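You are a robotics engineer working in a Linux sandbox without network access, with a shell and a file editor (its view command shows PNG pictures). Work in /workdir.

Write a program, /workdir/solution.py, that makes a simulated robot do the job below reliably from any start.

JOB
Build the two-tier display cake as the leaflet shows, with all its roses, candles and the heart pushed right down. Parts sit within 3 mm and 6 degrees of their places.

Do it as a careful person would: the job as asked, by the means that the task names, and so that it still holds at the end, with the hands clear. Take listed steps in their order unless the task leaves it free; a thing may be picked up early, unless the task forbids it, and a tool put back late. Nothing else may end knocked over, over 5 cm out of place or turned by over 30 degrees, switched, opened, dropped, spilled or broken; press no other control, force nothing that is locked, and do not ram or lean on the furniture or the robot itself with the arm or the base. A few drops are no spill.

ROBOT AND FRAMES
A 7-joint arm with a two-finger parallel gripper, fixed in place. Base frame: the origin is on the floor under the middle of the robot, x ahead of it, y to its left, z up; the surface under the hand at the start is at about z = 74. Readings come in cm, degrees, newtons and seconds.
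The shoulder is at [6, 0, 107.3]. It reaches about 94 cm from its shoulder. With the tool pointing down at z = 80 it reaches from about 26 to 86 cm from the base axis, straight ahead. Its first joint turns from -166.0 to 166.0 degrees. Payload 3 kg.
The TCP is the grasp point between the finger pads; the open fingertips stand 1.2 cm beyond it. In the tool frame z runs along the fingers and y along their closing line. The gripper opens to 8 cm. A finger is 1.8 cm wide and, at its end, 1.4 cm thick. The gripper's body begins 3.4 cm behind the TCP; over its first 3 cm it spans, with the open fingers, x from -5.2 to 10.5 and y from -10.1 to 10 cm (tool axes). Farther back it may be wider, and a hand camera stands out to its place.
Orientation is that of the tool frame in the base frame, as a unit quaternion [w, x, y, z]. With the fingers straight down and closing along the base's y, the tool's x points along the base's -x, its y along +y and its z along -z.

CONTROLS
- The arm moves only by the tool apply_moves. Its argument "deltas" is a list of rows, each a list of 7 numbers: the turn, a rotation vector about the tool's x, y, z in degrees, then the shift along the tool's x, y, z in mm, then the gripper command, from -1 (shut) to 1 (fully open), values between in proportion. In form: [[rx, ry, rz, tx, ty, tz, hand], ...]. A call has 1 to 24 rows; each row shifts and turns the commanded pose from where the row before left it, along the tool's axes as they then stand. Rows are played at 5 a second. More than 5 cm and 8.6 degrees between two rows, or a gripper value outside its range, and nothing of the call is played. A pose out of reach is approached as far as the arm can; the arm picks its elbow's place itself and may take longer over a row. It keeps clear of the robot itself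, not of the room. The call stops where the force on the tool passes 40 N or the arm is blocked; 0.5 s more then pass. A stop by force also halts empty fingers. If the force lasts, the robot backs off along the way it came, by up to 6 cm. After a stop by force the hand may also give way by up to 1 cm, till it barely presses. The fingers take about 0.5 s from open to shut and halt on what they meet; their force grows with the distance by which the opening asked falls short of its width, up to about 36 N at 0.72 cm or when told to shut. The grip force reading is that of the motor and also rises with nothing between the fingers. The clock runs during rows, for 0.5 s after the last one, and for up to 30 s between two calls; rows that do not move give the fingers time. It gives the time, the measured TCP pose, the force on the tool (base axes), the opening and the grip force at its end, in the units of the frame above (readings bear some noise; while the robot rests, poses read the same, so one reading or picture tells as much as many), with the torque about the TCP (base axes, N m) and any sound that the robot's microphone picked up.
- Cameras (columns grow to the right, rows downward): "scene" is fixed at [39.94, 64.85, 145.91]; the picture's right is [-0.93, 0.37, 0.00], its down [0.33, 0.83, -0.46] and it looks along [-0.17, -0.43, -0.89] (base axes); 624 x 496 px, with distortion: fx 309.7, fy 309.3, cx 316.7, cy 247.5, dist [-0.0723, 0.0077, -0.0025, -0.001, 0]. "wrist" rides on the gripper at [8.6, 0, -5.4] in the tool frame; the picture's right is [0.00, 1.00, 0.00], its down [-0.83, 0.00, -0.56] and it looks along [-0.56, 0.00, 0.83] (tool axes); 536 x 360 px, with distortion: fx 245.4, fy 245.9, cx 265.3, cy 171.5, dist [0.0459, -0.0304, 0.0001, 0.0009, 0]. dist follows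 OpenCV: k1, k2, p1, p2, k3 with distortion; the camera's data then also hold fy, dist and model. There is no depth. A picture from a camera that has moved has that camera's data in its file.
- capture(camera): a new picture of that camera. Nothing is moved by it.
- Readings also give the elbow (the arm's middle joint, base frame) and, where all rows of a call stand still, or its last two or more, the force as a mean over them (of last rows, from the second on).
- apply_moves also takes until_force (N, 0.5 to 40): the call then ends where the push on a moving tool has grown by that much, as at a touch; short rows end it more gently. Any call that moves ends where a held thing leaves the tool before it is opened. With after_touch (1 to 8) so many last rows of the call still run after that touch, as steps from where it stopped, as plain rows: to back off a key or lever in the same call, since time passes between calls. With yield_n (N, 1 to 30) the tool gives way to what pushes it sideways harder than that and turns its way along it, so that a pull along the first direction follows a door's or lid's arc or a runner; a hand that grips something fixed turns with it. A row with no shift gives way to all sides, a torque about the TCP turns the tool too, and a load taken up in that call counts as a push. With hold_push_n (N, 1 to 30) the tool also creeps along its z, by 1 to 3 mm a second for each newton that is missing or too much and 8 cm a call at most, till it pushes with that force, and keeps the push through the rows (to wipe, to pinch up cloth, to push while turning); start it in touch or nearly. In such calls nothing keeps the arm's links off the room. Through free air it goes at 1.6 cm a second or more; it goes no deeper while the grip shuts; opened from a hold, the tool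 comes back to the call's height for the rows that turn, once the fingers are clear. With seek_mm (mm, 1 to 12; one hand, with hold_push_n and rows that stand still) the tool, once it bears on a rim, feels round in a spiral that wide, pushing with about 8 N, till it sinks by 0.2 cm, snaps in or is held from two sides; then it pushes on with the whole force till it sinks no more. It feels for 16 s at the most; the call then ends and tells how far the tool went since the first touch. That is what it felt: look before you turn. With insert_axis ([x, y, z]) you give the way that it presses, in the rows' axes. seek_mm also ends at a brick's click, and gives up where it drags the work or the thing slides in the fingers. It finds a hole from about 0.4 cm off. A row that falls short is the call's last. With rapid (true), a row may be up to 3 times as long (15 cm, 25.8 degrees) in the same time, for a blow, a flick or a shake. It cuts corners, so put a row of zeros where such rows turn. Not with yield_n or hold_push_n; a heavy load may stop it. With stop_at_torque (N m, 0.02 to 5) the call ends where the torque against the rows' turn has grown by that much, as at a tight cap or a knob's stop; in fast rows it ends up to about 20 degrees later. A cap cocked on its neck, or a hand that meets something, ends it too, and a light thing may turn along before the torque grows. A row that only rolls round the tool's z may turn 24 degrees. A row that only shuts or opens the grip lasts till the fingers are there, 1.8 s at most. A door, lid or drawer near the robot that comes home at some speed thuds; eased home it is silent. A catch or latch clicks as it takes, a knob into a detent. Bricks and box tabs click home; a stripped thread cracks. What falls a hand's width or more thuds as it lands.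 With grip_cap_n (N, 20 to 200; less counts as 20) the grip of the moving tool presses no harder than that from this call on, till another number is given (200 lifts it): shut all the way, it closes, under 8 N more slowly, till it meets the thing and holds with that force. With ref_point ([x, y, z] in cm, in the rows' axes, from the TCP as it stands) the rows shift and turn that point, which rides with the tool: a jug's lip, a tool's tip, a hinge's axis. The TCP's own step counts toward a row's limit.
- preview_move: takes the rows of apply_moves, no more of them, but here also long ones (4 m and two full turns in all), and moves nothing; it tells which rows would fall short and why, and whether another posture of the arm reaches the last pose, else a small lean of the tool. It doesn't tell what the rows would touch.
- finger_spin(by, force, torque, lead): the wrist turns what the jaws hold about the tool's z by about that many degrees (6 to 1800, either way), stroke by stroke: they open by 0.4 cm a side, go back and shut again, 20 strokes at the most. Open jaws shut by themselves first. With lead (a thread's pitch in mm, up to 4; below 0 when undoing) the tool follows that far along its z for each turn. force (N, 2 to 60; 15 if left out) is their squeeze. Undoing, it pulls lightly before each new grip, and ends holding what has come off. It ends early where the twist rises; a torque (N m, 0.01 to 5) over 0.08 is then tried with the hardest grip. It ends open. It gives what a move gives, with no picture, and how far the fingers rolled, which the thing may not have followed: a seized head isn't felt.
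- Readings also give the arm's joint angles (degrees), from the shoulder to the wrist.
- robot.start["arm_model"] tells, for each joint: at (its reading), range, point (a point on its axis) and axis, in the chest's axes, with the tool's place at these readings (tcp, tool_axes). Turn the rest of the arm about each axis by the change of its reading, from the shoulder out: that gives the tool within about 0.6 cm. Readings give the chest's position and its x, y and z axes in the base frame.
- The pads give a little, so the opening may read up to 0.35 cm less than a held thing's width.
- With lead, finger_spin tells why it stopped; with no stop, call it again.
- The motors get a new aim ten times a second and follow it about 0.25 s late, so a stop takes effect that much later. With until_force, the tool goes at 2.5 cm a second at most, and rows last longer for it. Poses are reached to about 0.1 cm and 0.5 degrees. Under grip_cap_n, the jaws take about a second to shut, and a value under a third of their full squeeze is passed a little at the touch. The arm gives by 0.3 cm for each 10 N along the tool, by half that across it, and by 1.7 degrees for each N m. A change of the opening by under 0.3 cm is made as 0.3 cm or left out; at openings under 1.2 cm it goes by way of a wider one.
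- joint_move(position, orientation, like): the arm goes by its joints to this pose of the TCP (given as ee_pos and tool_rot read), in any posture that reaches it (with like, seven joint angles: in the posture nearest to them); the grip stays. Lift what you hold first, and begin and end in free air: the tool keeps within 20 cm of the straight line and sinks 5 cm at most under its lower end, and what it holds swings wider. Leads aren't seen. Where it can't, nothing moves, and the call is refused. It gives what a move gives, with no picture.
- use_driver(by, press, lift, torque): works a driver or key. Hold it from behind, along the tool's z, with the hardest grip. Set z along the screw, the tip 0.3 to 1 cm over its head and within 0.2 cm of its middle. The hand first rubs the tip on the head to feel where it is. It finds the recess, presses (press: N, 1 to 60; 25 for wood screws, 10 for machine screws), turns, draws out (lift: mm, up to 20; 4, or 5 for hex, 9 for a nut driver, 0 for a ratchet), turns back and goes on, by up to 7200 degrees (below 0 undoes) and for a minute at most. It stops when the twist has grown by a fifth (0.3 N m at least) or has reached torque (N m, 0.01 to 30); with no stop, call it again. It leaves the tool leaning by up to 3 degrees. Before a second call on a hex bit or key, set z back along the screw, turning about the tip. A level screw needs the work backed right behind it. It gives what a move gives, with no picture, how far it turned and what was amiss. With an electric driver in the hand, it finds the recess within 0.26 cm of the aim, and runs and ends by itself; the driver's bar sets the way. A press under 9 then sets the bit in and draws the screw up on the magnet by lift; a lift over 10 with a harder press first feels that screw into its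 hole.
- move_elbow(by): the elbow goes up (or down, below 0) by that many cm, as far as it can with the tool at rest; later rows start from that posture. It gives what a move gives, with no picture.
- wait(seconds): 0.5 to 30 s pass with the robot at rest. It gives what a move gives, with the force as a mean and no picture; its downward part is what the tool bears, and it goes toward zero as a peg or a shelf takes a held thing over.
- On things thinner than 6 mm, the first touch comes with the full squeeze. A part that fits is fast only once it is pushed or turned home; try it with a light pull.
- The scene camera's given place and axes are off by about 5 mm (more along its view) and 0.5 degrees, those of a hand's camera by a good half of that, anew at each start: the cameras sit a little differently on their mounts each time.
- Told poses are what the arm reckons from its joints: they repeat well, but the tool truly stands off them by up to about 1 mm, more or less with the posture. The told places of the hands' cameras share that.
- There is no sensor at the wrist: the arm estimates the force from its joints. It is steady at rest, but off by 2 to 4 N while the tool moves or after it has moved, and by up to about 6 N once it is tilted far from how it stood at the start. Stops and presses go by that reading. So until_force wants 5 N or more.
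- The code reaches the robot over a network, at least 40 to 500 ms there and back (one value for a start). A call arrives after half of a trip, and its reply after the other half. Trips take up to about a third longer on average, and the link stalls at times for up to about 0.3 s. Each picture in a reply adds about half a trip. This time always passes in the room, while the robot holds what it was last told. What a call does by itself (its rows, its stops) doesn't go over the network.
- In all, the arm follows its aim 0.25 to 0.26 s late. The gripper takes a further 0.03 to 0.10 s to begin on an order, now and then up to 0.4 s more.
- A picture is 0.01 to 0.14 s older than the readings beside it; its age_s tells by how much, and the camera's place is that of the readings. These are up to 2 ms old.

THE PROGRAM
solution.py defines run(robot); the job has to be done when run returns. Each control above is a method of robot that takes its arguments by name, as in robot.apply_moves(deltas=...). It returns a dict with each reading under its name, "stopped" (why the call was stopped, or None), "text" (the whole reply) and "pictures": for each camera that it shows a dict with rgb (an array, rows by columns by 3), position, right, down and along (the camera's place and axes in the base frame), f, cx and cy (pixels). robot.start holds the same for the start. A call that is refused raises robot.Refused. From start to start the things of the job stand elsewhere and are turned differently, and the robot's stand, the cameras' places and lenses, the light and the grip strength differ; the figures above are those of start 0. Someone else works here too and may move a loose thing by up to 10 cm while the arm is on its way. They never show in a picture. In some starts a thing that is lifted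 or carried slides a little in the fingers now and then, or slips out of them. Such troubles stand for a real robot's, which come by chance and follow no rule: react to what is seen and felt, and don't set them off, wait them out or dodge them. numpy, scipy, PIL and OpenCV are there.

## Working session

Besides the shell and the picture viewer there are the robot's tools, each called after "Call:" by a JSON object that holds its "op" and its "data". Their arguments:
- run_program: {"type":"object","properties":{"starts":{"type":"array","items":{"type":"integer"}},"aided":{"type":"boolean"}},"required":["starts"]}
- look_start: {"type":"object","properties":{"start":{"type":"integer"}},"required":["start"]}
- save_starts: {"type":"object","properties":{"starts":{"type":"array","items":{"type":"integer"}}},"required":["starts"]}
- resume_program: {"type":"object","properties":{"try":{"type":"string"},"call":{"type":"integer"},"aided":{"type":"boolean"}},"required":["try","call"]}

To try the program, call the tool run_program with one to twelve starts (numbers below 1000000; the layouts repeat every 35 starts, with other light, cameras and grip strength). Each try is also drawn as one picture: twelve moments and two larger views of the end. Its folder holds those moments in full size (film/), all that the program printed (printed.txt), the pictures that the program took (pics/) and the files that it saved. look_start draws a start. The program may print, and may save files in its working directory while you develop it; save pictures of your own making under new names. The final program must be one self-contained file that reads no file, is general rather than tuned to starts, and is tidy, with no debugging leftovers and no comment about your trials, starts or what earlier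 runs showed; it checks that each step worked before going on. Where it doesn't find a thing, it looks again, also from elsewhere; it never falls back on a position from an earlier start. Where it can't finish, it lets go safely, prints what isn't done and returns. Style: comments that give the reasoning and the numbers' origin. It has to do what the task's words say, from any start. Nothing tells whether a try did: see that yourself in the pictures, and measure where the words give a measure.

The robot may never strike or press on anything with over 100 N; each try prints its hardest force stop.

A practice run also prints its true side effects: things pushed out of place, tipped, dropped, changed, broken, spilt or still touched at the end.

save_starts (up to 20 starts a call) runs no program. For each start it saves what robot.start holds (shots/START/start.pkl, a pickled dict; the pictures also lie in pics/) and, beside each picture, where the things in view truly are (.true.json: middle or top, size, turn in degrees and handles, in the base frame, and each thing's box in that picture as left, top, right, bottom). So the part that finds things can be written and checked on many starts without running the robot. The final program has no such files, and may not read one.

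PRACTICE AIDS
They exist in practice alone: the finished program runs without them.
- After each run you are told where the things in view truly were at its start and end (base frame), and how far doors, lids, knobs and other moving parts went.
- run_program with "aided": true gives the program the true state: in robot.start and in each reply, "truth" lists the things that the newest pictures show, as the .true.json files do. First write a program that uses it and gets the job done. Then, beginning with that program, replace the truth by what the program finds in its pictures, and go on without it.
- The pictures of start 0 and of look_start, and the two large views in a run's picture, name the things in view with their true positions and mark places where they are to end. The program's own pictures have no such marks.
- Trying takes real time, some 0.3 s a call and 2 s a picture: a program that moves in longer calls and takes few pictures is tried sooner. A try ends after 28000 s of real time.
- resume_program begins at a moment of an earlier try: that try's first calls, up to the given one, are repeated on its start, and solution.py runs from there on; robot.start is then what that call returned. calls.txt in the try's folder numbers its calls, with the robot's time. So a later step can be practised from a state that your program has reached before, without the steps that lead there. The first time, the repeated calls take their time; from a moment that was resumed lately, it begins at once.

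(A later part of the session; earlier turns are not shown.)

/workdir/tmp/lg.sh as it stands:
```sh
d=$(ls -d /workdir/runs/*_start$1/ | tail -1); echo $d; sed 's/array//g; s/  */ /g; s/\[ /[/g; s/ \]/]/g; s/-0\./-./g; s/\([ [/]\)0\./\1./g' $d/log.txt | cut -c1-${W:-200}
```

```bash
cd /workdir; cat dev/p7.py
```

```text
# --------------------------------------------------------------------------------------
# Ways to hold the parts
# --------------------------------------------------------------------------------------

PAD = np.array([0.0, 0.0, 0.35])  # the middle of the finger pads, in the tool's frame

# opening: of the fingers before and after; widths: what the opening reads with the part held;
# squeeze: newtons; depth: from the mouth of its hole (or the top of pegs or ring) to its seat;
# spin: the turn after which it fits again.
Handling = namedtuple("Handling", "opening widths squeeze depth spin")
HANDLING = {"rose": Handling(3.6, (1.5, 2.8), 25, 2.4, 10),
            "pillar": Handling(3.2, (0.4, 2.3), 200, 2.45, 10),
            "plate": Handling(3.8, (0.12, 2.8), 200, 0.9, 90),
            "tier": Handling(5.56, (4.4, 5.45), 20, 0.8, 90),
            "heart": Handling(2.4, (0.22, 0.75), 200, 2.4, 180),
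            "candle": Handling(2.3, (0.8, 1.35), 25, 2.45, 10)}
# For the spiked parts: how far from the tip the pads sit, and the angles between the fingers
# and the spike, the handiest first. Parts that lie are taken aslant and stood up by the wrist.
SPIKED = {"rose": [(3.5, 0)] + [(3.85, lean) for lean in (14, 28, 42, 56)],
          "pillar": [(5.0, 50), (5.0, 42), (5.1, 57), (5.35, 64), (5.35, 72), (5.0, 34)],
          "heart": [(4.7, 55), (4.6, 47), (4.8, 63), (4.9, 72)],
          "candle": [(6.85, lean) for lean in (0, 12, 24, 36, 48, 60)]}
# Where else they can be held, just to move them: the distance from the tip and the thickness.
WAISTS = {"rose": [(3.4, 2.6)],
          "pillar": [(4.95, 1.7), (2.75, 2.2), (7.2, 2.2), (1.3, 1.0), (8.45, 0.8)],
          "heart": [(4.7, 0.5), (8.5, 3.5), (1.2, 0.5)],
          "candle": [(5.5, 1.1), (7.7, 1.1), (3.0, 1.5)]}


# How they are pushed where they lie: the distance of the centre of mass from the tip, and the
# places for the stick (from the tip, off the axis) with the angle of the push to the axis.
PUSHES = {"rose": (3.3, [(3.3, 1.55, 90), (4.4, 0, 180), (2.2, 0.65, 0)]),
          "pillar": (4.6, [(4.6, 1.1, 90), (1.3, 0.75, 90), (7.2, 1.35, 90), (2.2, 0.92, 0),
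                           (7.72, 0.85, 180)]),
          "heart": (7.3, [(6.2, 0.47, 90), (8.67, 2.0, 90), (3.6, 0.47, 90), (6.5, 0.65, 0),
                          (9.5, 0, 180)]),
          "candle": (5.4, [(5.4, 0.8, 90), (7.9, 0.8, 90), (2.35, 0.65, 0)])}


def pose_for(goal, held):
    """Where the tool must be for a thing, given in the tool's frame, to be at `goal`."""
    R = goal.R @ held.R.T
    return goal.p - R @ held.p, R


def spiked_grips(part, height, lean, side):
    """Tool poses round a spiked part, with the fingers closing about level across it."""
    grips, axis = [], part.axis
    surface = max(TABLE, part.corners[:, 2].min() - 0.05)
    fingers = finger_points(HANDLING[part.kind].opening)
    for around in range(0, 360, 9):
        out = frame(axis, UP if abs(axis[2]) < 0.95 else None) @ heading(around)
        y, z = side * np.cross(axis, out), turn(np.cross(axis, out), lean) @ -axis
        if abs(y[2]) > 0.33 or z[2] > -0.45:
            continue
        R = np.column_stack([np.cross(y, z), y, z])
        p = part.point(UP * height) - R @ PAD
        # Over the table the hand rises until its fingertips are free; the pads reach 0.85 down.
        way = unit(UP - y * y[2])
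        lift = max(0, surface + 0.14 - (fingers @ R[2] + p[2]).min()) / way[2]
        if lift < 0.85:
            grips.append((lift + 8 * abs(y[2]), p + way * lift, R))
    return grips


def level_grips(point, across, opening, floor, reach, cost):
    """Tool poses that close along `across` at a point, leaning either way over the table.

    The fingertips reach `reach` cm past the point, but stay above the height `floor`.
    """
    grips = []
    for side in (1, -1):
        for lean in range(-24, 61, 6):
            R = frame(-UP, side * np.cross(across, UP)) @ turn([0, 1, 0], lean)
            p = point - R[:, 2] * (1.2 - reach)
            lift = max(0, floor + 0.14 - (finger_points(opening) @ R[2] + p[2]).min())
            grips.append((cost + abs(lean) / 40 + lift, p + UP * lift, R))
    return grips


def odd_grips(part):
    """Grips, as (opening, poses), that serve only to move a spiked part somewhere else."""
    height, opening = SPIKED[part.kind][0][0], HANDLING[part.kind].opening
    yield opening, [(cost + abs(lean - 90) / 60, p, R) for lean in range(30, 160, 12)
                    for side in (1, -1) for cost, p, R in spiked_grips(part, height, lean, side)]
    if abs(part.axis[2]) > 0.6:
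        return
    floor = max(TABLE, part.corners[:, 2].min() - 0.05)
    along = unit(level(part.axis))
    across = np.cross(UP, along)
    if part.kind == "pillar":
        # Lengthwise, by the collars' outer faces, the fingertips just short of spike and peg.
        yield 6.2, level_grips(part.point(UP * 4.96), along, 6.2, floor, -0.62, 2)
    if part.kind == "heart":
        # Slantwise across the blade, from one straight edge to the other lobe.
        for side in (1, -1):
            middle = part.point(UP * 8.2) + 0.4 * side * across
            yield 4.4, level_grips(middle, unit(along + side * across), 4.4, floor, 0.85, 2)
    # Off its middle or askew: the part swings into line as the fingers close.
    for skew in (0, 10, -10, 20, -20, 30, -30, 45, -45, 60, -60):
        for rank, (height, thickness) in enumerate(WAISTS[part.kind]):
            askew = np.radians(abs(skew))
            opening = (thickness + 1.0 + 1.8 * np.sin(askew)) / np.cos(askew)
            if opening < 7:
                yield opening, level_grips(part.point(UP * height), turn(UP, skew) @ across,
                                           opening, floor, 0.55, abs(skew) / 12 + 0.4 * rank)


def slanted(out, axis, side, slope, lean):
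    """Tool axes that close along a radius, `slope` degrees downhill outward, leaning sideways."""
    y = side * turn(np.cross(axis, out), slope) @ out
    z = turn(y, lean) @ frame(y, -axis)[:, 0]
    return np.column_stack([np.cross(y, z), y, z])


def rim_grips(plate):
    """The plate is clamped, between two holes, from inside its ring to its outer edge.

    The line from the ring's top (radius 5.17, 1.2 high) to the edge's foot slopes by 25 degrees.
    """
    return [(abs(lean) / 28, plate.point(UP * 0.6) + 6.33 * out - 0.7 * R[:, 2], R)
            for out in AXES @ plate.R.T for side in (1, -1) for lean in (0, 14, -14, 28, -28)
            for R in [slanted(out, plate.axis, side, 25, lean)]]


def ring_grips(plate):
    """Flat on the table, it can only be pinched by the thin wall of its ring, best squarely."""
    return [(2 + abs(lean) / 4 + slope / 8,
             plate.point(UP * (PLATE_FLOOR + 0.1 - (finger_points(2) @ R.T @ plate.axis).min()))
             + 5.33 * out, R)
            for out in AXES @ plate.R.T for side in (1, -1) for lean in (0, 14, -14, 28, -28)
            for slope in (0, 6) for R in [slanted(out, plate.axis, side, slope, lean)]]


def tier_grips(tier):
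    """The tier, 10 cm across, is too wide for the hand: it is pinched from hole to side.

    The corner of one fingertip sits in the mouth of the centre hole; the other finger closes
    on the side wall, 21 degrees down from there. It holds where it meets the wall in line
    with the holes' pattern or halfway between.
    """
    grips = []
    for around in range(0, 360, 45):
        for side in (1, -1):
            out = tier.R @ heading(around + 3 * side)
            for lean in (44, 38, 51):
                R = slanted(out, tier.axis, side, 21, lean)
                corner = [-0.85, -side * HANDLING["tier"].opening / 2, 1.15]
                grips.append((abs(lean - 44) / 7, tier.point(UP * TIER_HEIGHT) - R @ corner, R))
    return grips


def pushes(part, solids):
    """Straight pushes with a thin stick on a part that lies: (start, stroke, the part then).

    The stick starts 1 cm off. The point that it pushes follows it, and the part turns about that
    point like any body that slides with its weight borne some 2.8 cm from its centre.
    """
    centre, contacts = PUSHES[part.kind]
    along = heading(azimuth(part.axis))
    least = min(gap(part.corners, solids) - 0.05, 0.4)
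    for (height, off, bearing), side in product(contacts, (1, -1)):
        contact = at_height(part.point(UP * height) + side * off * np.cross(UP, along), TABLE + 0.3)
        way, moved = turn(UP, -side * bearing) @ along, part
        if gap(np.array([contact - way]), solids) < 0.55:
            continue
        for length in np.arange(0.5, 7.1, 0.5):
            point = contact + way * (length - 0.5)
            lever = level(point - moved.point(UP * centre))
            by = np.degrees(0.5 * np.cross(lever, way)[2] / (2.8 ** 2 + lever @ lever))
            moved = moved.moved(0.5 * way, turn(UP, by), point)
            if gap(moved.corners, solids) < least or angle_of(moved.R @ part.R.T) > 36:
                break
            if length in (1.5, 3, 5, 7):
                yield contact - way, way * (length + 1), moved


def overreach(point):
    """How far a place lies beyond the 72 cm within which the hand can lean every way."""
    return max(0, apart(point, SHOULDER) - 72)


def at_most(length, vector):
    return vector * min(1, length / (np.linalg.norm(vector) + 1e-9))


def centred(held):
    """A spiked part as the closing fingers leave it: its axis midway between the pads."""
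    if abs(held.axis[1]) > 0.95:
        return held
    pivot = held.p - held.axis * held.p[1] / held.axis[1] if abs(held.axis[1]) > 0.15 \
        else held.p + held.axis * ((PAD - held.p) @ held.axis)
    return held.moved(-pivot * [0, 1, 0], swing(held.axis, held.axis * [1, 0, 1]), pivot)


def slipped(part, view, axes, pad):
    """The best fit of a part that may have slid between the pads, or turned about them.

    Along the camera's line of sight all slips look alike, so the likeliest is preferred: a
    small one, and downward.
    """
    x, y, z = axes.T
    if part.kind in SPIKED:
        along = unit(part.axis - y * (part.axis @ y))
        slack = np.array([0.1, 0.05, 0.2, 1, 3, 1.5])
        slides = [by * along for by in (0, -0.45, 0.45, -0.9, 0.9, -1.4, -1.9)]
        slides += [by * np.cross(y, along) for by in (0.4, -0.4)]
        turns = [turn(y, by) for by in (0, 10, -10)]
    else:
        # The plate is clamped at its edge, and sags.
        slack = np.array([0.2, 0.1, 0.2, 3, 3, 1])
        slides = [0 * z, 0.4 * z]
        turns = [turn(x, sag) @ turn(y, by) for sag in (0, 7, -7, 15, -15) for by in (0, 9, -9)]
    slips = list(product(slides, turns)) + [(0, turn(y, by)) for by in (20, -20, 32, -32, 45, -45)]
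    fits = [Fit(part.moved(*slip, pad), [view], slack, (), WIDE, axes, pad) for slip in slips]

    def worth(fit):
        slide = fit.thing.point(part.R.T @ (pad - part.p)) - pad
        return (fit.support + 0.2 * fit.contrast - angle_between(fit.thing.axis, part.axis) / 120
                - 0.4 * np.linalg.norm(level(slide)) - 0.05 * abs(slide[2]))

    return max(fits, key=worth)


# --------------------------------------------------------------------------------------
# The job
# --------------------------------------------------------------------------------------

# A pick and a placing that cost more than this together lean far or pass very close to
# something: it is safer to lay the part down elsewhere first.
AWKWARD = 9.0
# Likewise, a part that can only be taken at more than this cost is first raked out into the open.
HEMMED_IN = 5.0


class Job:
    def __init__(self, robot):
        self.arm, self.scene = Arm(robot), Scene()
        self.pilot = Pilot(self.arm, self.scene)
        self.eyes = Eyes(self.arm, self.pilot, self.scene)
        self.calibrated = self.surveyed = False
        self.station = None  # where the hand is about to work
        self.astray = None  # a part that fell or was laid down, as it was last known
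        self.failures = 0  # to put the held part in its place
        self.hemmed_in = []  # the places of parts for whose sake a candle was borrowed

    # ---- where things go ----------------------------------------------------------------

    def borrowed(self, kind):
        """A candle in the hand before its turn was in the way or is a rake: it goes back."""
        return kind == "candle" and not self.scene.mounted("heart")

    def seat(self, kind):
        """The place of the next part of a kind. Far holes come first, while they are free."""
        scene, cake = self.scene, self.scene.cake
        if self.borrowed(kind):
            blocks = scene.lying_about("block")
            free = [site for block in blocks for site in block.point(BLOCK_SITES)
                    if gap(site[None] + 3 * UP, scene.solids(blocks)) > 2.5]
            free.sort(key=lambda site: 2 * overreach(site) - dist(site, self.hemmed_in[-1]))
            return Thing(kind, free[0]) if free else None
        if kind == "plate":
            height = CAKE_HEIGHT - HANDLING["pillar"].depth + PILLAR_SHOULDER
            return Thing(kind, cake.point(UP * height), cake.R)
        if kind == "tier":
            # Its ring leaves it 1.7 mm of play, of which 1 mm makes up for a plate off centre.
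            floor = scene.mounted("plate")[0].point(UP * PLATE_FLOOR)
            return Thing(kind, floor + at_most(0.1, level(cake.p - floor)), cake.R)
        base = cake if kind in ("rose", "pillar") else scene.mounted("tier")[0]
        holes = {"rose": ROSE_HOLES, "pillar": PILLAR_HOLES, "heart": TIER_HOLES[:1],
                 "candle": TIER_HOLES[1:]}[kind] + UP * HOLES[base.kind][0]
        free = [hole for hole in holes if all(apart(base.point(hole), part.p) > 1
                                              for part in scene.mounted(kind))]
        mouth = base.point(max(free, key=lambda hole: hole @ base.R.T @ cake.R @ [0.3, 1, 0]))
        return Thing(kind, mouth - UP * HANDLING[kind].depth, cake.R)

    def pull(self, seat):
        """How far a spike, on its way into the light tier, is to draw that toward its ideal place.

        The play of the plate on its pegs and of the tier in its ring adds up to over 3 mm.
        """
        if seat.kind not in ("heart", "candle") or self.borrowed(seat.kind):
            return np.zeros(3)
        ways = [level(ideal - seat.p) for ideal in self.scene.cake.point(TIER_HOLES)]
        return at_most(0.25, min(ways, key=np.linalg.norm))

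    def placing(self, held, but=None):
        """The best station from which a part, held in this way, is put in its place.

        `but` is the part itself, where it still lies.
        """
        kind, scene = held.kind, self.scene
        seat, handling = self.seat(kind), HANDLING[kind]
        if not seat:
            return None
        poses = [(0, *pose_for(Thing(kind, seat.p, seat.R @ turn(UP, spin)), held))
                 for spin in range(0, 360, handling.spin)]
        if kind == "heart":
            # The hand leaves it backward, and must have the reach for that.
< truncated lines 302-572 >
...        rest = RESTS[kind][1][0]
        size = np.ptp(rest.corners, axis=0).max()
        for around, radius in product(range(0, 360, 15), (19, 24, 29)):
            spot = scene.cake.p + radius * heading(around)
            outward = level(spot - SHOULDER)
            free = gap(spot[None] + UP, solids, 14) - size / 2
            if free > 2 and 34 < np.linalg.norm(outward) < 70:
                # Best with its spike pointing away from the robot, as the hand then leans.
                for by in range(-120, 121, 30) if kind in SPIKED else [0]:
                    R = turn(UP, azimuth(outward) + by - azimuth(-rest.axis))
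                    places.append((1 + abs(by) / 45 + (14 - size / 2 - free) / 3,
                                   rest.moved(spot - level(rest.middle), R, level(rest.middle))))
        return sorted(places, key=lambda place: place[0])

    def laying(self, rest):
        """The best station from which the held part is laid down, about like `rest`."""
        held = self.scene.held
        opening = max(HANDLING[held.kind].opening, self.arm.width + 1.1)
        points = np.vstack([held.corners, finger_points(opening)])
        if held.kind in SPIKED:
            leans = [frame(-UP) @ turn([0, 1, 0], by) for by in range(-60, 61, 4)]
            axes = [turn(UP, azimuth(rest.axis) - azimuth(R @ held.axis)) @ R for R in leans]
        else:
            axes = [turn(UP, by) @ swing(held.axis, UP) for by in range(0, 360, 15)]
        risers = [riser for riser in self.scene.lying_about("riser")
                  if apart(riser.p, rest.p) < 1]
        poses = []
        for R in axes:
            p = rest.middle - R @ held.middle
            p[2] = max(p[2] * bool(risers), TABLE + 0.1 - (points @ R[2]).min())
            poses.append((angle_between(R @ held.axis, rest.axis) / 4, p, R))
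        return self.pilot.choose(poses, opening, risers, 6.0)

    def set_down(self):
        """Lays the held part where it can be taken up again with a grip that puts it in place."""
        arm, held = self.arm, self.scene.held
        best, station = np.inf, None
        for prior, rest in self.resting_places(held.kind)[:120:2]:
            option = prior < best - 3 and self.laying(rest)
            if option:
                cost = prior + option.cost + min(self.plan(rest)[0], 30)
                if cost < best:
                    best, station = cost, option
        if not station:
            raise Setback("there is no room to lay the %s down" % held.kind)
        self.approach(station)
        arm.must(arm.glide(station.p + 1.5 * UP, station.R, pace=1.0))
        if not arm.feel(-2.5 * UP, pace=0.12):
            raise Setback("the table is not felt")
        arm.shift(0.1 * UP, pace=0.1)
        part = held.moved(arm.p, arm.R)
        log("  set down", self.scene.cake.R.T @ (part.middle - self.scene.cake.p), "tilt %.0f" % angle_between(part.axis, UP), "cost %.1f" % best)  #DBG
        self.astray, self.station = part, None
        self.let_go(part)

    def lower(self, seat, offset):
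        """Lowers the held part at its seat until it bears; returns how high it then is."""
        arm, depth = self.arm, HANDLING[seat.kind].depth
        p, R = pose_for(seat, self.scene.held)
        above = p + offset + UP * (depth + 0.7)
        arm.must(arm.glide(above, R, pace=0.5, until_force=12))
        arm.settle(above, R)
        pull = self.pull(seat)
        touched = ((pull.any() and arm.feel(pull - UP * (depth + 0.2), pace=0.12))
                   or arm.feel(UP * (p[2] - 1 - arm.p[2]), pace=0.12))
        high = arm.p[2] - p[2]
        if touched and seat.kind in SPIKED and high < depth - 0.35:
            # The spike is in its bore, where it may rub: a firm push takes it right down.
            arm.feel(-UP * (max(high, 0) + 0.8), force=13, pace=0.12)
        log("  lowered", offset[:2], touched, "first %.2f" % high, "high %.2f" % (arm.p[2] - p[2]), arm.force, "w %.2f" % arm.width)  #DBG
        if not touched or not self.holding():
            raise Setback("the %s finds no seat" % seat.kind)
        return arm.p[2] - p[2]

    def place(self):
        """Puts the held part in its place and checks that it sits there."""
        arm, scene, eyes = self.arm, self.scene, self.eyes
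        kind = scene.held.kind
        depth = HANDLING[kind].depth
        if self.borrowed(kind):
            for block in scene.lying_about("block"):
                eyes.inspect(block)
        elif kind in SPIKED:
            eyes.locate_stack()
        for _ in range(2):
            station = self.placing(scene.held)
            if not station or self.failures >= 2:
                return self.set_down()
            self.approach(station)
            if not self.holding():
                raise Setback("the %s slipped out" % kind)
            before = scene.held
            self.check_grip(eyes.look())
            if angle_between(before.axis, scene.held.axis) < 5:
                break
        log("  place cost %.1f" % station.cost)  #DBG
        seat = Thing(kind, self.seat(kind).p, station.R @ before.R)
        # Misses are tried along the camera's line of sight first: it judges that way worst.
        ahead = unit(level(arm.R @ (scene.held.p - CAMERA_PLACE)))
        aside = np.cross(UP, ahead)
        step = 0.3 if kind in SPIKED else 0.18
        for count, (a, b) in enumerate(((0, 0), (0, 0), (1, 0), (-1, 0), (0, 1), (0, -1), (2, 0),
                                        (-2, 0), (1, 1), (-1, 1), (1, -1), (-1, -1))):
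            high = self.lower(seat, step * (a * ahead + b * aside))
            if high < (0.65 if kind in SPIKED else 0.3) * depth:
                break
            arm.shift(0.7 * UP, pace=0.35)
            if count == 0:
                # On the hole's chamfer a tip stops up to 0.45 below the top, which tells nothing.
                sunk = 0 if -0.45 < high - depth < 0.1 else high - depth
                self.check_grip(eyes.look(), sunk if kind in SPIKED else None)
                if angle_between(seat.axis, arm.R @ scene.held.axis) > 6:
                    raise Setback("the %s has turned in the fingers" % kind)
        else:
            raise Setback("the %s does not go in" % kind)
        self.let_go(seat)
        self.station = None
        if self.borrowed(kind):
            scene.loose.append(eyes.confirm(seat, [eyes.look()]))
            return
        scene.stack.append(seat)
        for tier in scene.mounted("tier"):
            scene.move_stack(self.pull(seat), first=scene.stack.index(tier))
        if kind == "heart":
            self.square_heart(scene.stack[-1])
        if not self.sits(scene.stack[-1]):
            self.astray = seat
            raise Setback("the %s does not sit in its place" % kind)
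        if len(scene.mounted("candle")) == KIT["candle"]:
            self.centre_tier()

    def square_heart(self, seat):
        """Its round stem may have rolled between the fingers, where its blade is out of sight."""
        arm, eyes = self.arm, self.eyes
        p, R = arm.p, arm.R
        for _ in range(3):
            fit = eyes.refit(seat, [eyes.look()], np.array([0.1, 0.1, 0.4, 1.5, 1.5, 6]))
            error = wrap(fit.thing.yaw - seat.yaw)
            log("  heart turn %.1f %.2f" % (error, fit.support), err(seat))  #DBG
            # The picture tells the turn to about a degree.
            if abs(error) < 2 or fit.support < 0.6 or dist(fit.thing.middle, seat.middle) > 0.4:
                return
            arm.must(arm.shift(3.5 * R[:, 2], pace=0.5, until_force=10))
            arm.settle(p + 3.5 * R[:, 2], R)
            arm.squeeze(20)
            back = turn(UP, -np.clip(error, -10, 10))
            arm.glide(seat.p + back @ (arm.p - seat.p), back @ arm.R, turn_pace=2)
            self.let_go(seat)
            arm.must(arm.glide(p, R))

    def centre_tier(self):
        """Each spike nudged the tier: it is drawn back by the candle that stands farthest off."""
        arm, scene, handling = self.arm, self.scene, HANDLING["candle"]
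        for _ in range(4):
            self.eyes.locate_stack()
            candle = max(scene.mounted("candle"), key=lambda one: np.linalg.norm(self.pull(one)))
            pull = self.pull(candle)
            log("  centre", pull, scene.mounted("tier")[0].p - scene.cake.p, err(scene.mounted("tier")[0]), err(scene.cake))  #DBG
            # Half of the 3 mm allowed; the other half is for the errors of the picture.
            if np.linalg.norm(pull) < 0.15:
                return
            grips = [(cost + lean / 12, p, R) for height, lean in SPIKED["candle"][:3]
                     for cost, p, R in spiked_grips(candle, height, lean, 1)]
            station = self.pilot.choose(grips, handling.opening, [candle], 5.0)
            log("  centre station", station and station.cost)  #DBG
            if not station:
                return
            arm.set_opening(station.opening)
            self.approach(station)
            arm.must(arm.glide(station.p, station.R, pace=0.5, until_force=10))
            arm.settle(station.p, station.R)
            arm.squeeze(handling.squeeze)
            arm.shift(pull, pace=0.1)
            self.let_go(candle)

    def sits(self, seat):
        """Whether the stack's newest part stands in its place; else it is struck off again.

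        One that stands high is pressed down.
        """
        scene, eyes = self.scene, self.eyes
        slack = np.array([0.1, 0.1, 0.4, 1.5, 1.5, 3] if seat.kind in SPIKED
                         else [0.3, 0.3, 0.3, 2, 2, 5])
        views = [eyes.look()]
        for attempt in range(3):
            fit = eyes.refit(seat, views, slack)
            off, askew = fit.thing.middle - seat.middle, angle_of(fit.thing.R @ seat.R.T)
            log("  seated %.2f/%.2f/%d" % (fit.support, fit.contrast, fit.count), off, "askew %.1f" % askew, "| seat", err(seat))  #DBG
            # What stands straight at the right height, so near its place, can only be in it.
            if fit.support > 0.6 and askew < 4.5 and -0.35 < off[2] < 0.25 \
                    and apart(fit.thing.middle, seat.middle) < 0.4:
                if seat.kind == "tier":
                    scene.replace(seat, Thing("tier", at_height(fit.thing.middle, seat.p[2]),
                                              turn(UP, fit.thing.yaw)))
                return True
            if attempt == 1 and fit.support > 0.6 and off[2] > 0.2 and seat.kind in SPIKED:
                self.press(seat, off[2])
                views = []
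            # Seen from a slant, a height shows; two such views also tell it from a shift.
            top = at_height(seat.middle, seat.corners[:, 2].max() - 1)
            views.append(eyes.look_at(top, 16, (45, 55, 35), [view.place for view in views]))
        scene.stack.remove(seat)
        return False

    def press(self, seat, high):
        """Pushes a part right down with the tips of the shut fingers."""
        arm = self.arm
        top = at_height(seat.p, seat.corners[:, 2].max() + high)
        poses = [(lean / 15, top + UP * (0.3 - (FINGER @ R[2]).min()), R)
                 for lean in (0, 15) for around in range(0, 360, 15)
                 for R in [frame(-UP, heading(around)) @ turn([0, 1, 0], lean)]]
        station = self.pilot.choose(poses, 0.0, [seat], 4.0)
        if station:
            arm.set_opening(0)
            self.approach(station)
            arm.must(arm.glide(station.p + 0.5 * UP, station.R, pace=1.0))
            arm.feel(-UP * (high + 1.8), force=15, pace=0.12)
            arm.shift(4 * UP, pace=1.0)

    # ---- the whole ----------------------------------------------------------------------

    def recover(self, trouble):
        """Backs off after a setback, and looks anew at whatever may have changed."""
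        arm, scene = self.arm, self.scene
        print("Trying again: %s." % trouble)
        log("SETBACK", trouble); isinstance(trouble, Setback) or crashed()  #DBG
        if scene.held and not self.holding():
            self.astray, scene.held = scene.held.moved(arm.p, arm.R), None
        elif self.station:
            self.pilot.shunned.append(self.station)
        self.station = None
        self.failures += 1
        if not scene.held:
            arm.set_opening(min(arm.width + 0.5, 8))
        if not self.pilot.in_the_open(arm.p, arm.R):
            arm.shift(4 * UP, pace=0.5, until_force=15)
        self.surveyed = self.surveyed and bool(scene.held or self.astray)

    def retrieve(self):
        """Looks for the part that went astray. If it fell right into its place, it stays there."""
        part, self.astray = self.astray, None
        seat = None if self.borrowed(part.kind) else self.seat(part.kind)
        if not seat or apart(seat.p, part.middle) > 6:
            self.eyes.find_again(part)
            return
        self.scene.stack.append(seat)
        if not self.sits(seat):
            self.eyes.find_again(part, [seat])

    def build(self):
        scene = self.scene
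        for kind in LEAFLET_ORDER:
            # A part takes two steps, or five if it is laid down between; the rest is for setbacks.
            for _ in range(5 * KIT[kind] + 24):
                if len(scene.mounted(kind)) == KIT[kind]:
                    break
                try:
                    if not self.calibrated:
                        self.eyes.get_bearings()
                        self.calibrated = True
                    elif self.astray:
                        self.retrieve()
                    elif not self.surveyed:
                        self.eyes.survey()
                        self.surveyed = True
                    elif scene.held:
                        self.place()
                    else:
                        self.fetch(kind)
                except Exception as trouble:
                    # A refused call or a fit that breaks down is met like any other setback.
                    self.recover(trouble)
            if len(scene.mounted(kind)) < KIT[kind]:
                return

    def finish(self):
        """Lets go of what is still held, takes the hand clear and tells what isn't done."""
        scene = self.scene
        try:
            if scene.held:
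                self.set_down()
            self.eyes.overview([(0, -15)])
        except Exception as trouble:
            isinstance(trouble, Setback) or crashed()  #DBG
            print("The hand could not be put away: %s." % trouble)
        undone = ["%d of %d %s" % (KIT[kind] - len(scene.mounted(kind)), KIT[kind], kind)
                  for kind in LEAFLET_ORDER if len(scene.mounted(kind)) < KIT[kind]]
        print("Not in place: %s." % ", ".join(undone) if undone else "The cake is built.")


def run(robot):
    job = Job(robot)
    debug(job, robot)  #DBG
    try:
        job.build()
    except Exception as trouble:
        crashed()  #DBG
        print("Giving up: %s." % trouble)
    job.finish()
```

```bash
cd /workdir; bash tmp/lg.sh 99 | head -150
```

```text
/workdir/runs/062_start99/
 6/ 14 cal [-.1 .25 -.21] [58.53 1.96 82.2] -89.98969343505155 .21360437331459545 gains [.89 .91 .91] leaflet (([-.96, 19.41, .]), 28.825878351174627)
 9/ 21 cake .83/.68/537 [.02 .01 -.01]
 9/ 21 []
 9/ 21 tier .52/.48 .95/.70 .95/.70 .26/.06 .31/.04 .15/.04
 9/ 21 []
 9/ 21 plate 1.00/.87 .46/.45 .35/.08 .30/.06 .39/.06 .32/.05
 9/ 21 []
 9/ 21 block .93/.87 .91/.86 .93/.87 .28/.12 .61/.36 .58/.42
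 9/ 21 sites r0.94/.32 r1.00/.36 r0.93/.27 c0.90/.56 c0.87/.51 r1.00/.29 r0.42/.00 c0.91/.57 c0.95/.60
 9/ 21 []
 9/ 21 bar 1.00/.77 1.00/.77 .77/.52 .76/.50 .67/.46 .61/.45
 9/ 21 []
 9/ 21 []
 9/ 21 []
 9/ 21 pillar .95/.73 .95/.69 .93/.60 .79/.59 .97/.67 .72/.53 .79/.52 .41/.34 .79/.49 .44/.25 .00/.00 .51/.32 .49/.31 .00/.00 .00/.00
 9/ 21 []
 9/ 21 heart .94/.69 .36/.31 .48/.33 .29/.20 .29/.26 .37/.19
 9/ 21 []
 9/ 21 []
 9/ 21 walls [([-58., -.])]
 9/ 21 survey missing {} [('tier', -17, 12, 3), ('plate', -30, 6, 4), ('block', 23, 2, 2), ('candle', 19, 8, 5), ('candle', 24, 7, 5), ('candle', 28, 1, 5), ('candle', 23, 2, 5), ('rose', 22, -3, 3), 
 9/ 21 fetch rose [.35 .35 .36 .38]
 9/ 22 swing ends off by 5
 10/ 23 confirm rose 1.00/.53/51 [-.03 .03 .] e[-.03 .03 -.01] t0/0
 10/ 23 pick cost .0 lean 14 tilt 14 camz .24
 11/ 26 confirm rose .96/.34/75 [-. -.04 .] e[-.03 -.01 -.01] t0/0
 11/ 31 grip w 2.41 [-.03 -.1 .13] [.88 -.75 2.26]
 11/ 35 swing ends off by 6
 12/ 36 cake 1.00/.74/133 [-. .01 -.]
 12/ 36 stack 8 [-. -.01] turn .03 res .01
 13/ 39 in hand kept .89 wide .89 px 2.4 tip [.05 -.03 .06] ang .2 | was e[.04 -.05 -.02] t0/2 fit e[.09 -.08 .04] t0/2
 13/ 39 place cost .0
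 13/ 46 lowered [. .] True first .06 high .02 [-.4 . 1.3] w 2.36
 14/ 49 seated .99/.56/74 [-. -.04 -.] askew .5 | seat e[-.06 .05 -.] t0/0
 14/ 49 fetch rose [.35 .36 .32]
 15/ 51 confirm rose 1.00/.70/51 [-.09 -.04 .] e[-.06 -.01 .01] t0/0
 15/ 51 pick cost .3 lean 0 tilt 0 camz -.00
 16/ 55 confirm rose .93/.48/72 [.01 -.02 .] e[-.05 -.03 .01] t0/0
 16/ 60 grip w 2.44 [-.03 -.01 .07] [.04 .4 .83]
 17/ 66 cake 1.00/.73/132 [.03 .01 -.]
 17/ 66 stack 6 [.02 -.01] turn .03 res .01
 18/ 69 in hand kept .86 wide .86 px 1.0 tip [.02 .02 .03] ang .5 | was e[.07 -.08 .04] t0/1 fit e[.08 -.07 .07] t0/1
 18/ 69 place cost .0
 18/ 76 lowered [. .] True first .01 high -.01 [-.9 1. -.1] w 2.39
 19/ 79 seated .99/.47/71 [.01 .04 -.04] askew .8 | seat e[-.14 -.07 -.] t0/0
 19/ 79 fetch rose [.35 .36]
 20/ 81 confirm rose 1.00/.65/51 [-.13 -.03 -.] e[-.03 .02 .01] t0/0
 20/ 81 pick cost .2 lean 0 tilt 0 camz .00
 21/ 85 confirm rose .96/.30/73 [-.02 .04 -.] e[-.04 .06 .01] t0/0
 21/ 90 grip w 2.38 [-. . -.06] [.65 1.12 2.18]
 22/ 94 cake 1.00/.71/131 [-.02 .03 -.]
 22/ 94 stack 6 [-.04 .03] turn -.04 res .01
 23/ 96 in hand kept .88 wide .88 px .4 tip [. -.01 -.] ang .0 | was e[.1 -.03 -.05] t0/0 fit e[.1 -.05 -.05] t0/0
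 23/ 96 place cost .0
 23/103 lowered [. .] True first .02 high .01 [1.5 -.6 1.] w 2.38
 24/106 seated .99/.30/72 [.01 .01 -.] askew 1.0 | seat e[-.09 -.03 -.] t0/0
 24/106 fetch rose [.03]
 25/108 confirm rose 1.00/.65/51 [-.13 -.02 -.] e[-.05 .02 .] t0/0
 25/108 pick cost .0 lean 0 tilt 0 camz .00
 26/113 confirm rose .95/.43/73 [.1 -.04 .] e[.05 -.02 .] t0/0
 26/118 grip w 2.41 [-.02 -.08 -.11] [.12 1.98 .88]
 27/124 cake 1.00/.69/133 [.01 .01 -.]
 27/124 stack 4 [. -.] turn -.01 res .02
 28/126 in hand kept .83 wide .83 px .8 tip [.02 -.02 .01] ang .6 | was e[.02 .02 .01] t0/2 fit e[.04 .02 .02] t0/2
 28/126 place cost .0
 28/133 lowered [. .] True first .03 high .03 [.4 . 2.1] w 2.41
 29/136 seated .96/.52/72 [.01 -.01 -.07] askew .8 | seat e[-.09 -.04 -.] t0/0
 29/136 fetch pillar [50. 1.41 .77 50.]
 30/138 ends ['0.74', '0.27']
 30/138 confirm pillar 1.00/.69/128 [-. -. -.] e[.05 -.09 .] t90/90 y0.2
 30/138 pick cost .8 lean 50 tilt 40 camz .64
 31/143 confirm pillar 1.00/.56/176 [.01 .05 -.] e[.05 -.04 .] t90/90 y0.3
 31/148 grip w 1.58 [.03 -. -.08] [.72 -1.09 1.06]
 32/154 cake 1.00/.74/134 [.02 -.02 -.]
 32/154 stack 3 [.01 -.04] turn .00 res .00
 33/158 in hand kept .93 wide .93 px 1.1 tip [.05 .04 -.03] ang .2 | was e[.04 .06 .09] t0/0 fit e[.09 .09 .06] t0/0
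 33/158 place cost .0
 33/165 lowered [-. .] True first .02 high .03 [-2.5 4.7 2.8] w 1.58
 34/168 seated .98/-.19/189 [.05 -.02 -.04] askew .7 | seat e[-.08 -.07 .] t0/0
 34/168 fetch pillar [50. 1.97 50.]
 35/173 ends ['0.74', '0.30']
 35/173 confirm pillar 1.00/.69/129 [. . -.] e[-.07 -.1 .] t90/90 y-.2
 35/173 pick cost .7 lean 72 tilt 18 camz -.31
 36/178 confirm pillar .95/.27/133 [. -.02 .] e[-.06 -.11 .01] t90/90 y-.3
 36/183 grip w 1.59 [.09 .02 .01] [2.58 .42 1.58]
 37/189 cake 1.00/.74/131 [-. .08 -.]
 37/189 stack 3 [-. .06] turn -.04 res .01
 38/195 in hand kept .95 wide .95 px .4 tip [. -.02 -.01] ang .2 | was e[-.04 .01 -.04] t0/0 fit e[-.03 . -.04] t0/0
 38/195 place cost .0
 38/202 lowered [. -.] True first -.03 high -.04 [.9 .5 3.4] w 1.59
 39/205 seated .81/.02/88 [.01 -.06 -.06] askew .5 | seat e[.02 -.03 .] t0/0
 39/205 fetch pillar [12.47 14.3]
 40/210 ends ['0.73', '0.25']
 40/210 confirm pillar 1.00/.68/128 [-. -. -.] e[-.07 -. -.] t90/90 y-.1
 40/210 re-lay inf 3.5
 40/210 pick cost 3.5 lean 95 tilt 6 camz -.10
 41/215 confirm pillar .99/.53/175 [. .02 -.] e[-.07 .02 -.] t90/90 y-.1
 41/218 grip w 1.58 [.01 -.03 .1] [-.82 -.69 .84]
 41/228 set down [17.04 -16.98 1.59] tilt 88 cost 5.6
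 44/238 pillar .97/.79 .97/.79 .97/.79 .97/.79 .97/.79
 44/238 hunt pillar [41.55 -15.06 75.59] missing 0 [(([41.86, -15.36, 75.18]), 'e[.01 -.08 .08] t91/90 y-.1')]
 44/238 fetch pillar [50. 2.57]
 45/240 ends ['0.79', '0.25']
 45/240 confirm pillar 1.00/.74/129 [. -. -.] e[.03 -.05 .08] t91/90 y0.1
 45/240 pick cost 1.0 lean 72 tilt 19 camz .32
 46/245 confirm pillar 1.00/.54/168 [.01 .01 -.] e[.04 -.04 .08] t91/90 y0.1
 46/250 grip w 1.58 [-.04 -. .07] [1.08 .98 .92]
 47/254 cake 1.00/.69/134 [-. . -.]
 47/254 stack 5 [.02 -.03] turn .04 res .05
 48/260 in hand kept .91 wide .91 px 1.6 tip [-.01 .04 .08] ang .9 | was e[.16 -.01 -.19] t0/3 fit e[.17 .04 -.17] t1/3
 48/260 place cost .4
 48/265 lowered [. .] True first 2.26 high 2.26 [.6 -.4 -.7] w 1.57
 49/267 felt .00: .99 tip [-.07 .01 .33] | was e[.12 .02 -.14] t1/2 fit e[.12 .03 -.] t3/2
 49/274 lowered [. .] True first -.06 high -.07 [. .3 .5] w 1.57
 50/277 seated .91/-.18/211 [-.01 -.06 -.05] askew .1 | seat e[-.04 -.04 .] t0/0
 50/277 fetch pillar [14.25]
 51/284 ends ['0.57', '0.18']
 51/284 confirm pillar 1.00/.52/130 [. . -.] e[-.1 .02 -.01] t90/90 y-.5
 51/284 make room []
 51/284 re-lay inf 5.3
 51/284 pick cost 5.3 lean 99 tilt 12 camz -.21
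 52/289 confirm pillar .99/.50/111 [.01 .04 -.] e[-.09 .06 -.01] t90/90 y-.3
 52/294 grip w 2.04 [.06 -. .02] [.62 -1.15 .17]
 52/297 ! apply_moves stopped in row 3: the held thing left the tool; the commanded pose is now the measured one []
 52/297 SETBACK the arm was stopped: stopped in row 3: the held thing left the tool; the commanded pose is now the measured one
 55/304 pillar .63/.36 .61/.36 .59/.34 .57/.32 .54/.32
 55/304 hunt pillar [51.14 18.92 85.99] missing 0 [(([50.74, 9.54, 75.23]), 'e[-.22 -11.52 .13] t90/90 y-49.9')]
 55/304 fetch pillar [11.96]
 56/308 ends ['0.09', '0.06']
 56/308 confirm pillar .55/.22/127 [.01 .01 .] e[-.27 -11.52 .13] t90/90 y-51.4
 56/308 SETBACK the pillar is not where it was
 59/316 cake .88/.67/464 [-.1 -.04 -.01]
 59/316 tier .96/.70
 59/316 plate 1.00/.86
 59/316 block .90/.82
 59/316 sites c0.45/.00 c0.56/.00 c0.75/.00 c0.89/.51 c0.93/.54 r0.47/.00 r0.54/.00 c0.94/.57 c0.91/.61
 59/316 bar .43/.14
 59/316 bar .85/.87 .58/.54 .58/.57 .56/.54 .47/.48 .44/.39
 59/316 riser .30/.00
 59/316 []
 59/316 pillar .64/.48
 59/316 heart .96/.70
 59/316 []
 59/316 []
 59/316 walls [([-58., .])]
 59/316 survey missing {} [('tier', -17, 12, 3), ('plate', -30, 6, 4), ('block', 23, 2, 1), ('candle', 19, 8, 5), ('candle', 24, 7, 5), ('candle', 23, 2, 5), ('candle', 28, 1, 5), ('bar', -25, -11, 2)
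 59/316 fetch pillar [12.28]
 60/321 ends ['0.09', '0.07']
 60/321 confirm pillar .48/.19/128 [.08 .11 -.] e[-.12 -11.37 .12] t90/90 y-48.3
```

```bash
cd /workdir; bash tmp/lg.sh 99 | sed -n 151,290p | grep -v -E '^ *[0-9]+/ *[0-9]+ (\[\]|cake|tier|plate|block|sites|bar|riser|heart|walls)' | cut -c1-170 | head -90
```

```text
 60/321 SETBACK the pillar is not where it was
 63/329 pillar .64/.52
 63/329 survey missing {} [('tier', -17, 12, 3), ('plate', -30, 6, 4), ('block', 23, 2, 1), ('candle', 24, 7, 5), ('candle', 19, 8, 5), ('candle', 28, 1, 5), ('candle', 2
 63/329 fetch pillar [12.29]
 64/331 ends ['0.07', '0.07']
 64/331 confirm pillar .49/.23/127 [-. . -.] e[-.43 -11.7 .12] t90/90 y-49.4
 64/331 SETBACK the pillar is not where it was
 67/339 pillar .64/.49
 67/339 survey missing {} [('tier', -17, 12, 3), ('plate', -30, 6, 4), ('block', 23, 2, 1), ('candle', 24, 7, 5), ('candle', 19, 8, 5), ('candle', 28, 1, 5), ('candle', 2
 67/339 fetch pillar [12.29]
 68/344 ends ['0.05', '0.05']
 68/344 confirm pillar .48/.19/129 [.02 -.02 .] e[-1.39 -12.83 .12] t90/90 y138.6
 68/344 SETBACK the pillar is not where it was
 71/353 pillar .64/.47
 71/353 survey missing {} [('tier', -17, 12, 3), ('plate', -30, 6, 4), ('block', 23, 2, 1), ('candle', 24, 7, 5), ('candle', 19, 8, 5), ('candle', 28, 1, 5), ('candle', 2
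 71/353 fetch pillar [12.19]
 72/356 ends ['0.07', '0.07']
 72/356 confirm pillar .52/.21/124 [.02 -.05 -.] e[-1.35 -12.99 .12] t90/90 y140.7
 72/356 SETBACK the pillar is not where it was
 75/364 pillar .66/.46
 75/364 survey missing {} [('tier', -17, 12, 3), ('plate', -30, 6, 4), ('block', 23, 2, 1), ('candle', 19, 8, 5), ('candle', 24, 7, 5), ('candle', 28, 1, 5), ('candle', 2
 75/364 fetch pillar [12.2]
 76/366 ends ['0.07', '0.07']
 76/366 confirm pillar .53/.21/126 [-.01 -.03 .] e[-1.43 -12.98 .12] t90/90 y141.8
 76/366 SETBACK the pillar is not where it was
 79/374 pillar .65/.44
 79/374 survey missing {} [('tier', -17, 12, 3), ('plate', -30, 6, 4), ('block', 23, 2, 1), ('candle', 19, 8, 5), ('candle', 24, 7, 5), ('candle', 23, 2, 5), ('candle', 2
 79/374 fetch pillar [12.19]
 80/377 ends ['0.07', '0.10']
 80/377 confirm pillar .55/.23/125 [.02 .01 -.] e[-.45 -11.77 .12] t90/90 y-47.3
 80/377 SETBACK the pillar is not where it was
 83/385 pillar .61/.46
 83/385 pillar .95/.58 .76/.43 .61/.23 .67/.24 .56/.26 .70/.33
 83/385 survey missing {} [('tier', -17, 12, 3), ('plate', -30, 6, 4), ('block', 23, 2, 1), ('candle', 24, 7, 5), ('candle', 19, 8, 5), ('candle', 28, 1, 5), ('candle', 2
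 83/385 fetch pillar [13.67]
 84/388 ends ['0.62', '0.21']
 84/388 confirm pillar 1.00/.57/131 [. -. -.] e[-.07 .03 .] t90/90 y-.3
 84/388 re-lay inf 4.6
 84/388 pick cost 4.6 lean 90 tilt 0 camz .00
 85/394 confirm pillar 1.00/.28/198 [-.01 .02 -.] e[-.09 .05 -.] t90/90 y-.3
 85/399 grip w 1.80 [.02 . .07] [-.49 -.23 .92]
 85/409 set down [16.99 -17.06 1.18] tilt 90 cost 6.4
 88/419 pillar .99/.73 .99/.73 .99/.73 .99/.73 .98/.73
 88/419 hunt pillar [41.5 -15.04 75.18] missing 0 [(([41.13, -16.52, 75.05]), 'e[-.04 -.06 -.05] t91/90 y-.3')]
 88/419 fetch pillar [2.68]
 89/421 ends ['0.80', '0.27']
 89/421 confirm pillar 1.00/.75/127 [. . -.] e[-.01 -.09 -.05] t91/90 y-.3
 89/421 pick cost 1.1 lean 72 tilt 19 camz -.32
 90/428 confirm pillar .96/.52/130 [.05 -.02 .] e[.04 -.11 -.05] t90/90 y-.3
 90/431 grip w 1.58 [. .01 .05] [2.17 1.38 -.54]
 90/433 ! apply_moves stopped in row 7: the held thing left the tool; the commanded pose is now the measured one []
 90/433 SETBACK the arm was stopped: stopped in row 7: the held thing left the tool; the commanded pose is now the measured one
 93/443 pillar .99/.68 .99/.68 .99/.68 .99/.68 .99/.68
 93/443 hunt pillar [41.25 -16.56 80.04] missing 0 [(([34.39, -21.06, 75.16]), 'e[-.08 -.1 .06] t91/90 y-.2')]
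 93/443 fetch pillar [5.67]
 94/445 ends ['0.85', '0.28']
 94/445 confirm pillar 1.00/.80/130 [-. . -.] e[-.06 -.11 .06] t91/90 y-.4
 94/445 pick cost 4.2 lean 72 tilt 21 camz -.31
 94/450 swing ends off by 5
 95/452 confirm pillar .99/.62/135 [.06 .02 -.] e[. -.09 .05] t90/90 y-.4
 95/457 grip w 1.57 [-.05 .01 .07] [.4 .16 1.84]
 95/461 refused 2 [-.7 8.8 -12.2 151.5 123.4 -19.6 -88.9] [-2.74 11.82 -8.86 140.22 97.09 3.87 -58.18] it found no way there; nothing moved
 95/461 deep swing True
 95/462 deep swing True
 95/464 deep swing True
 95/465 deep swing True
 95/466 deep swing True
 95/467 deep swing True
```

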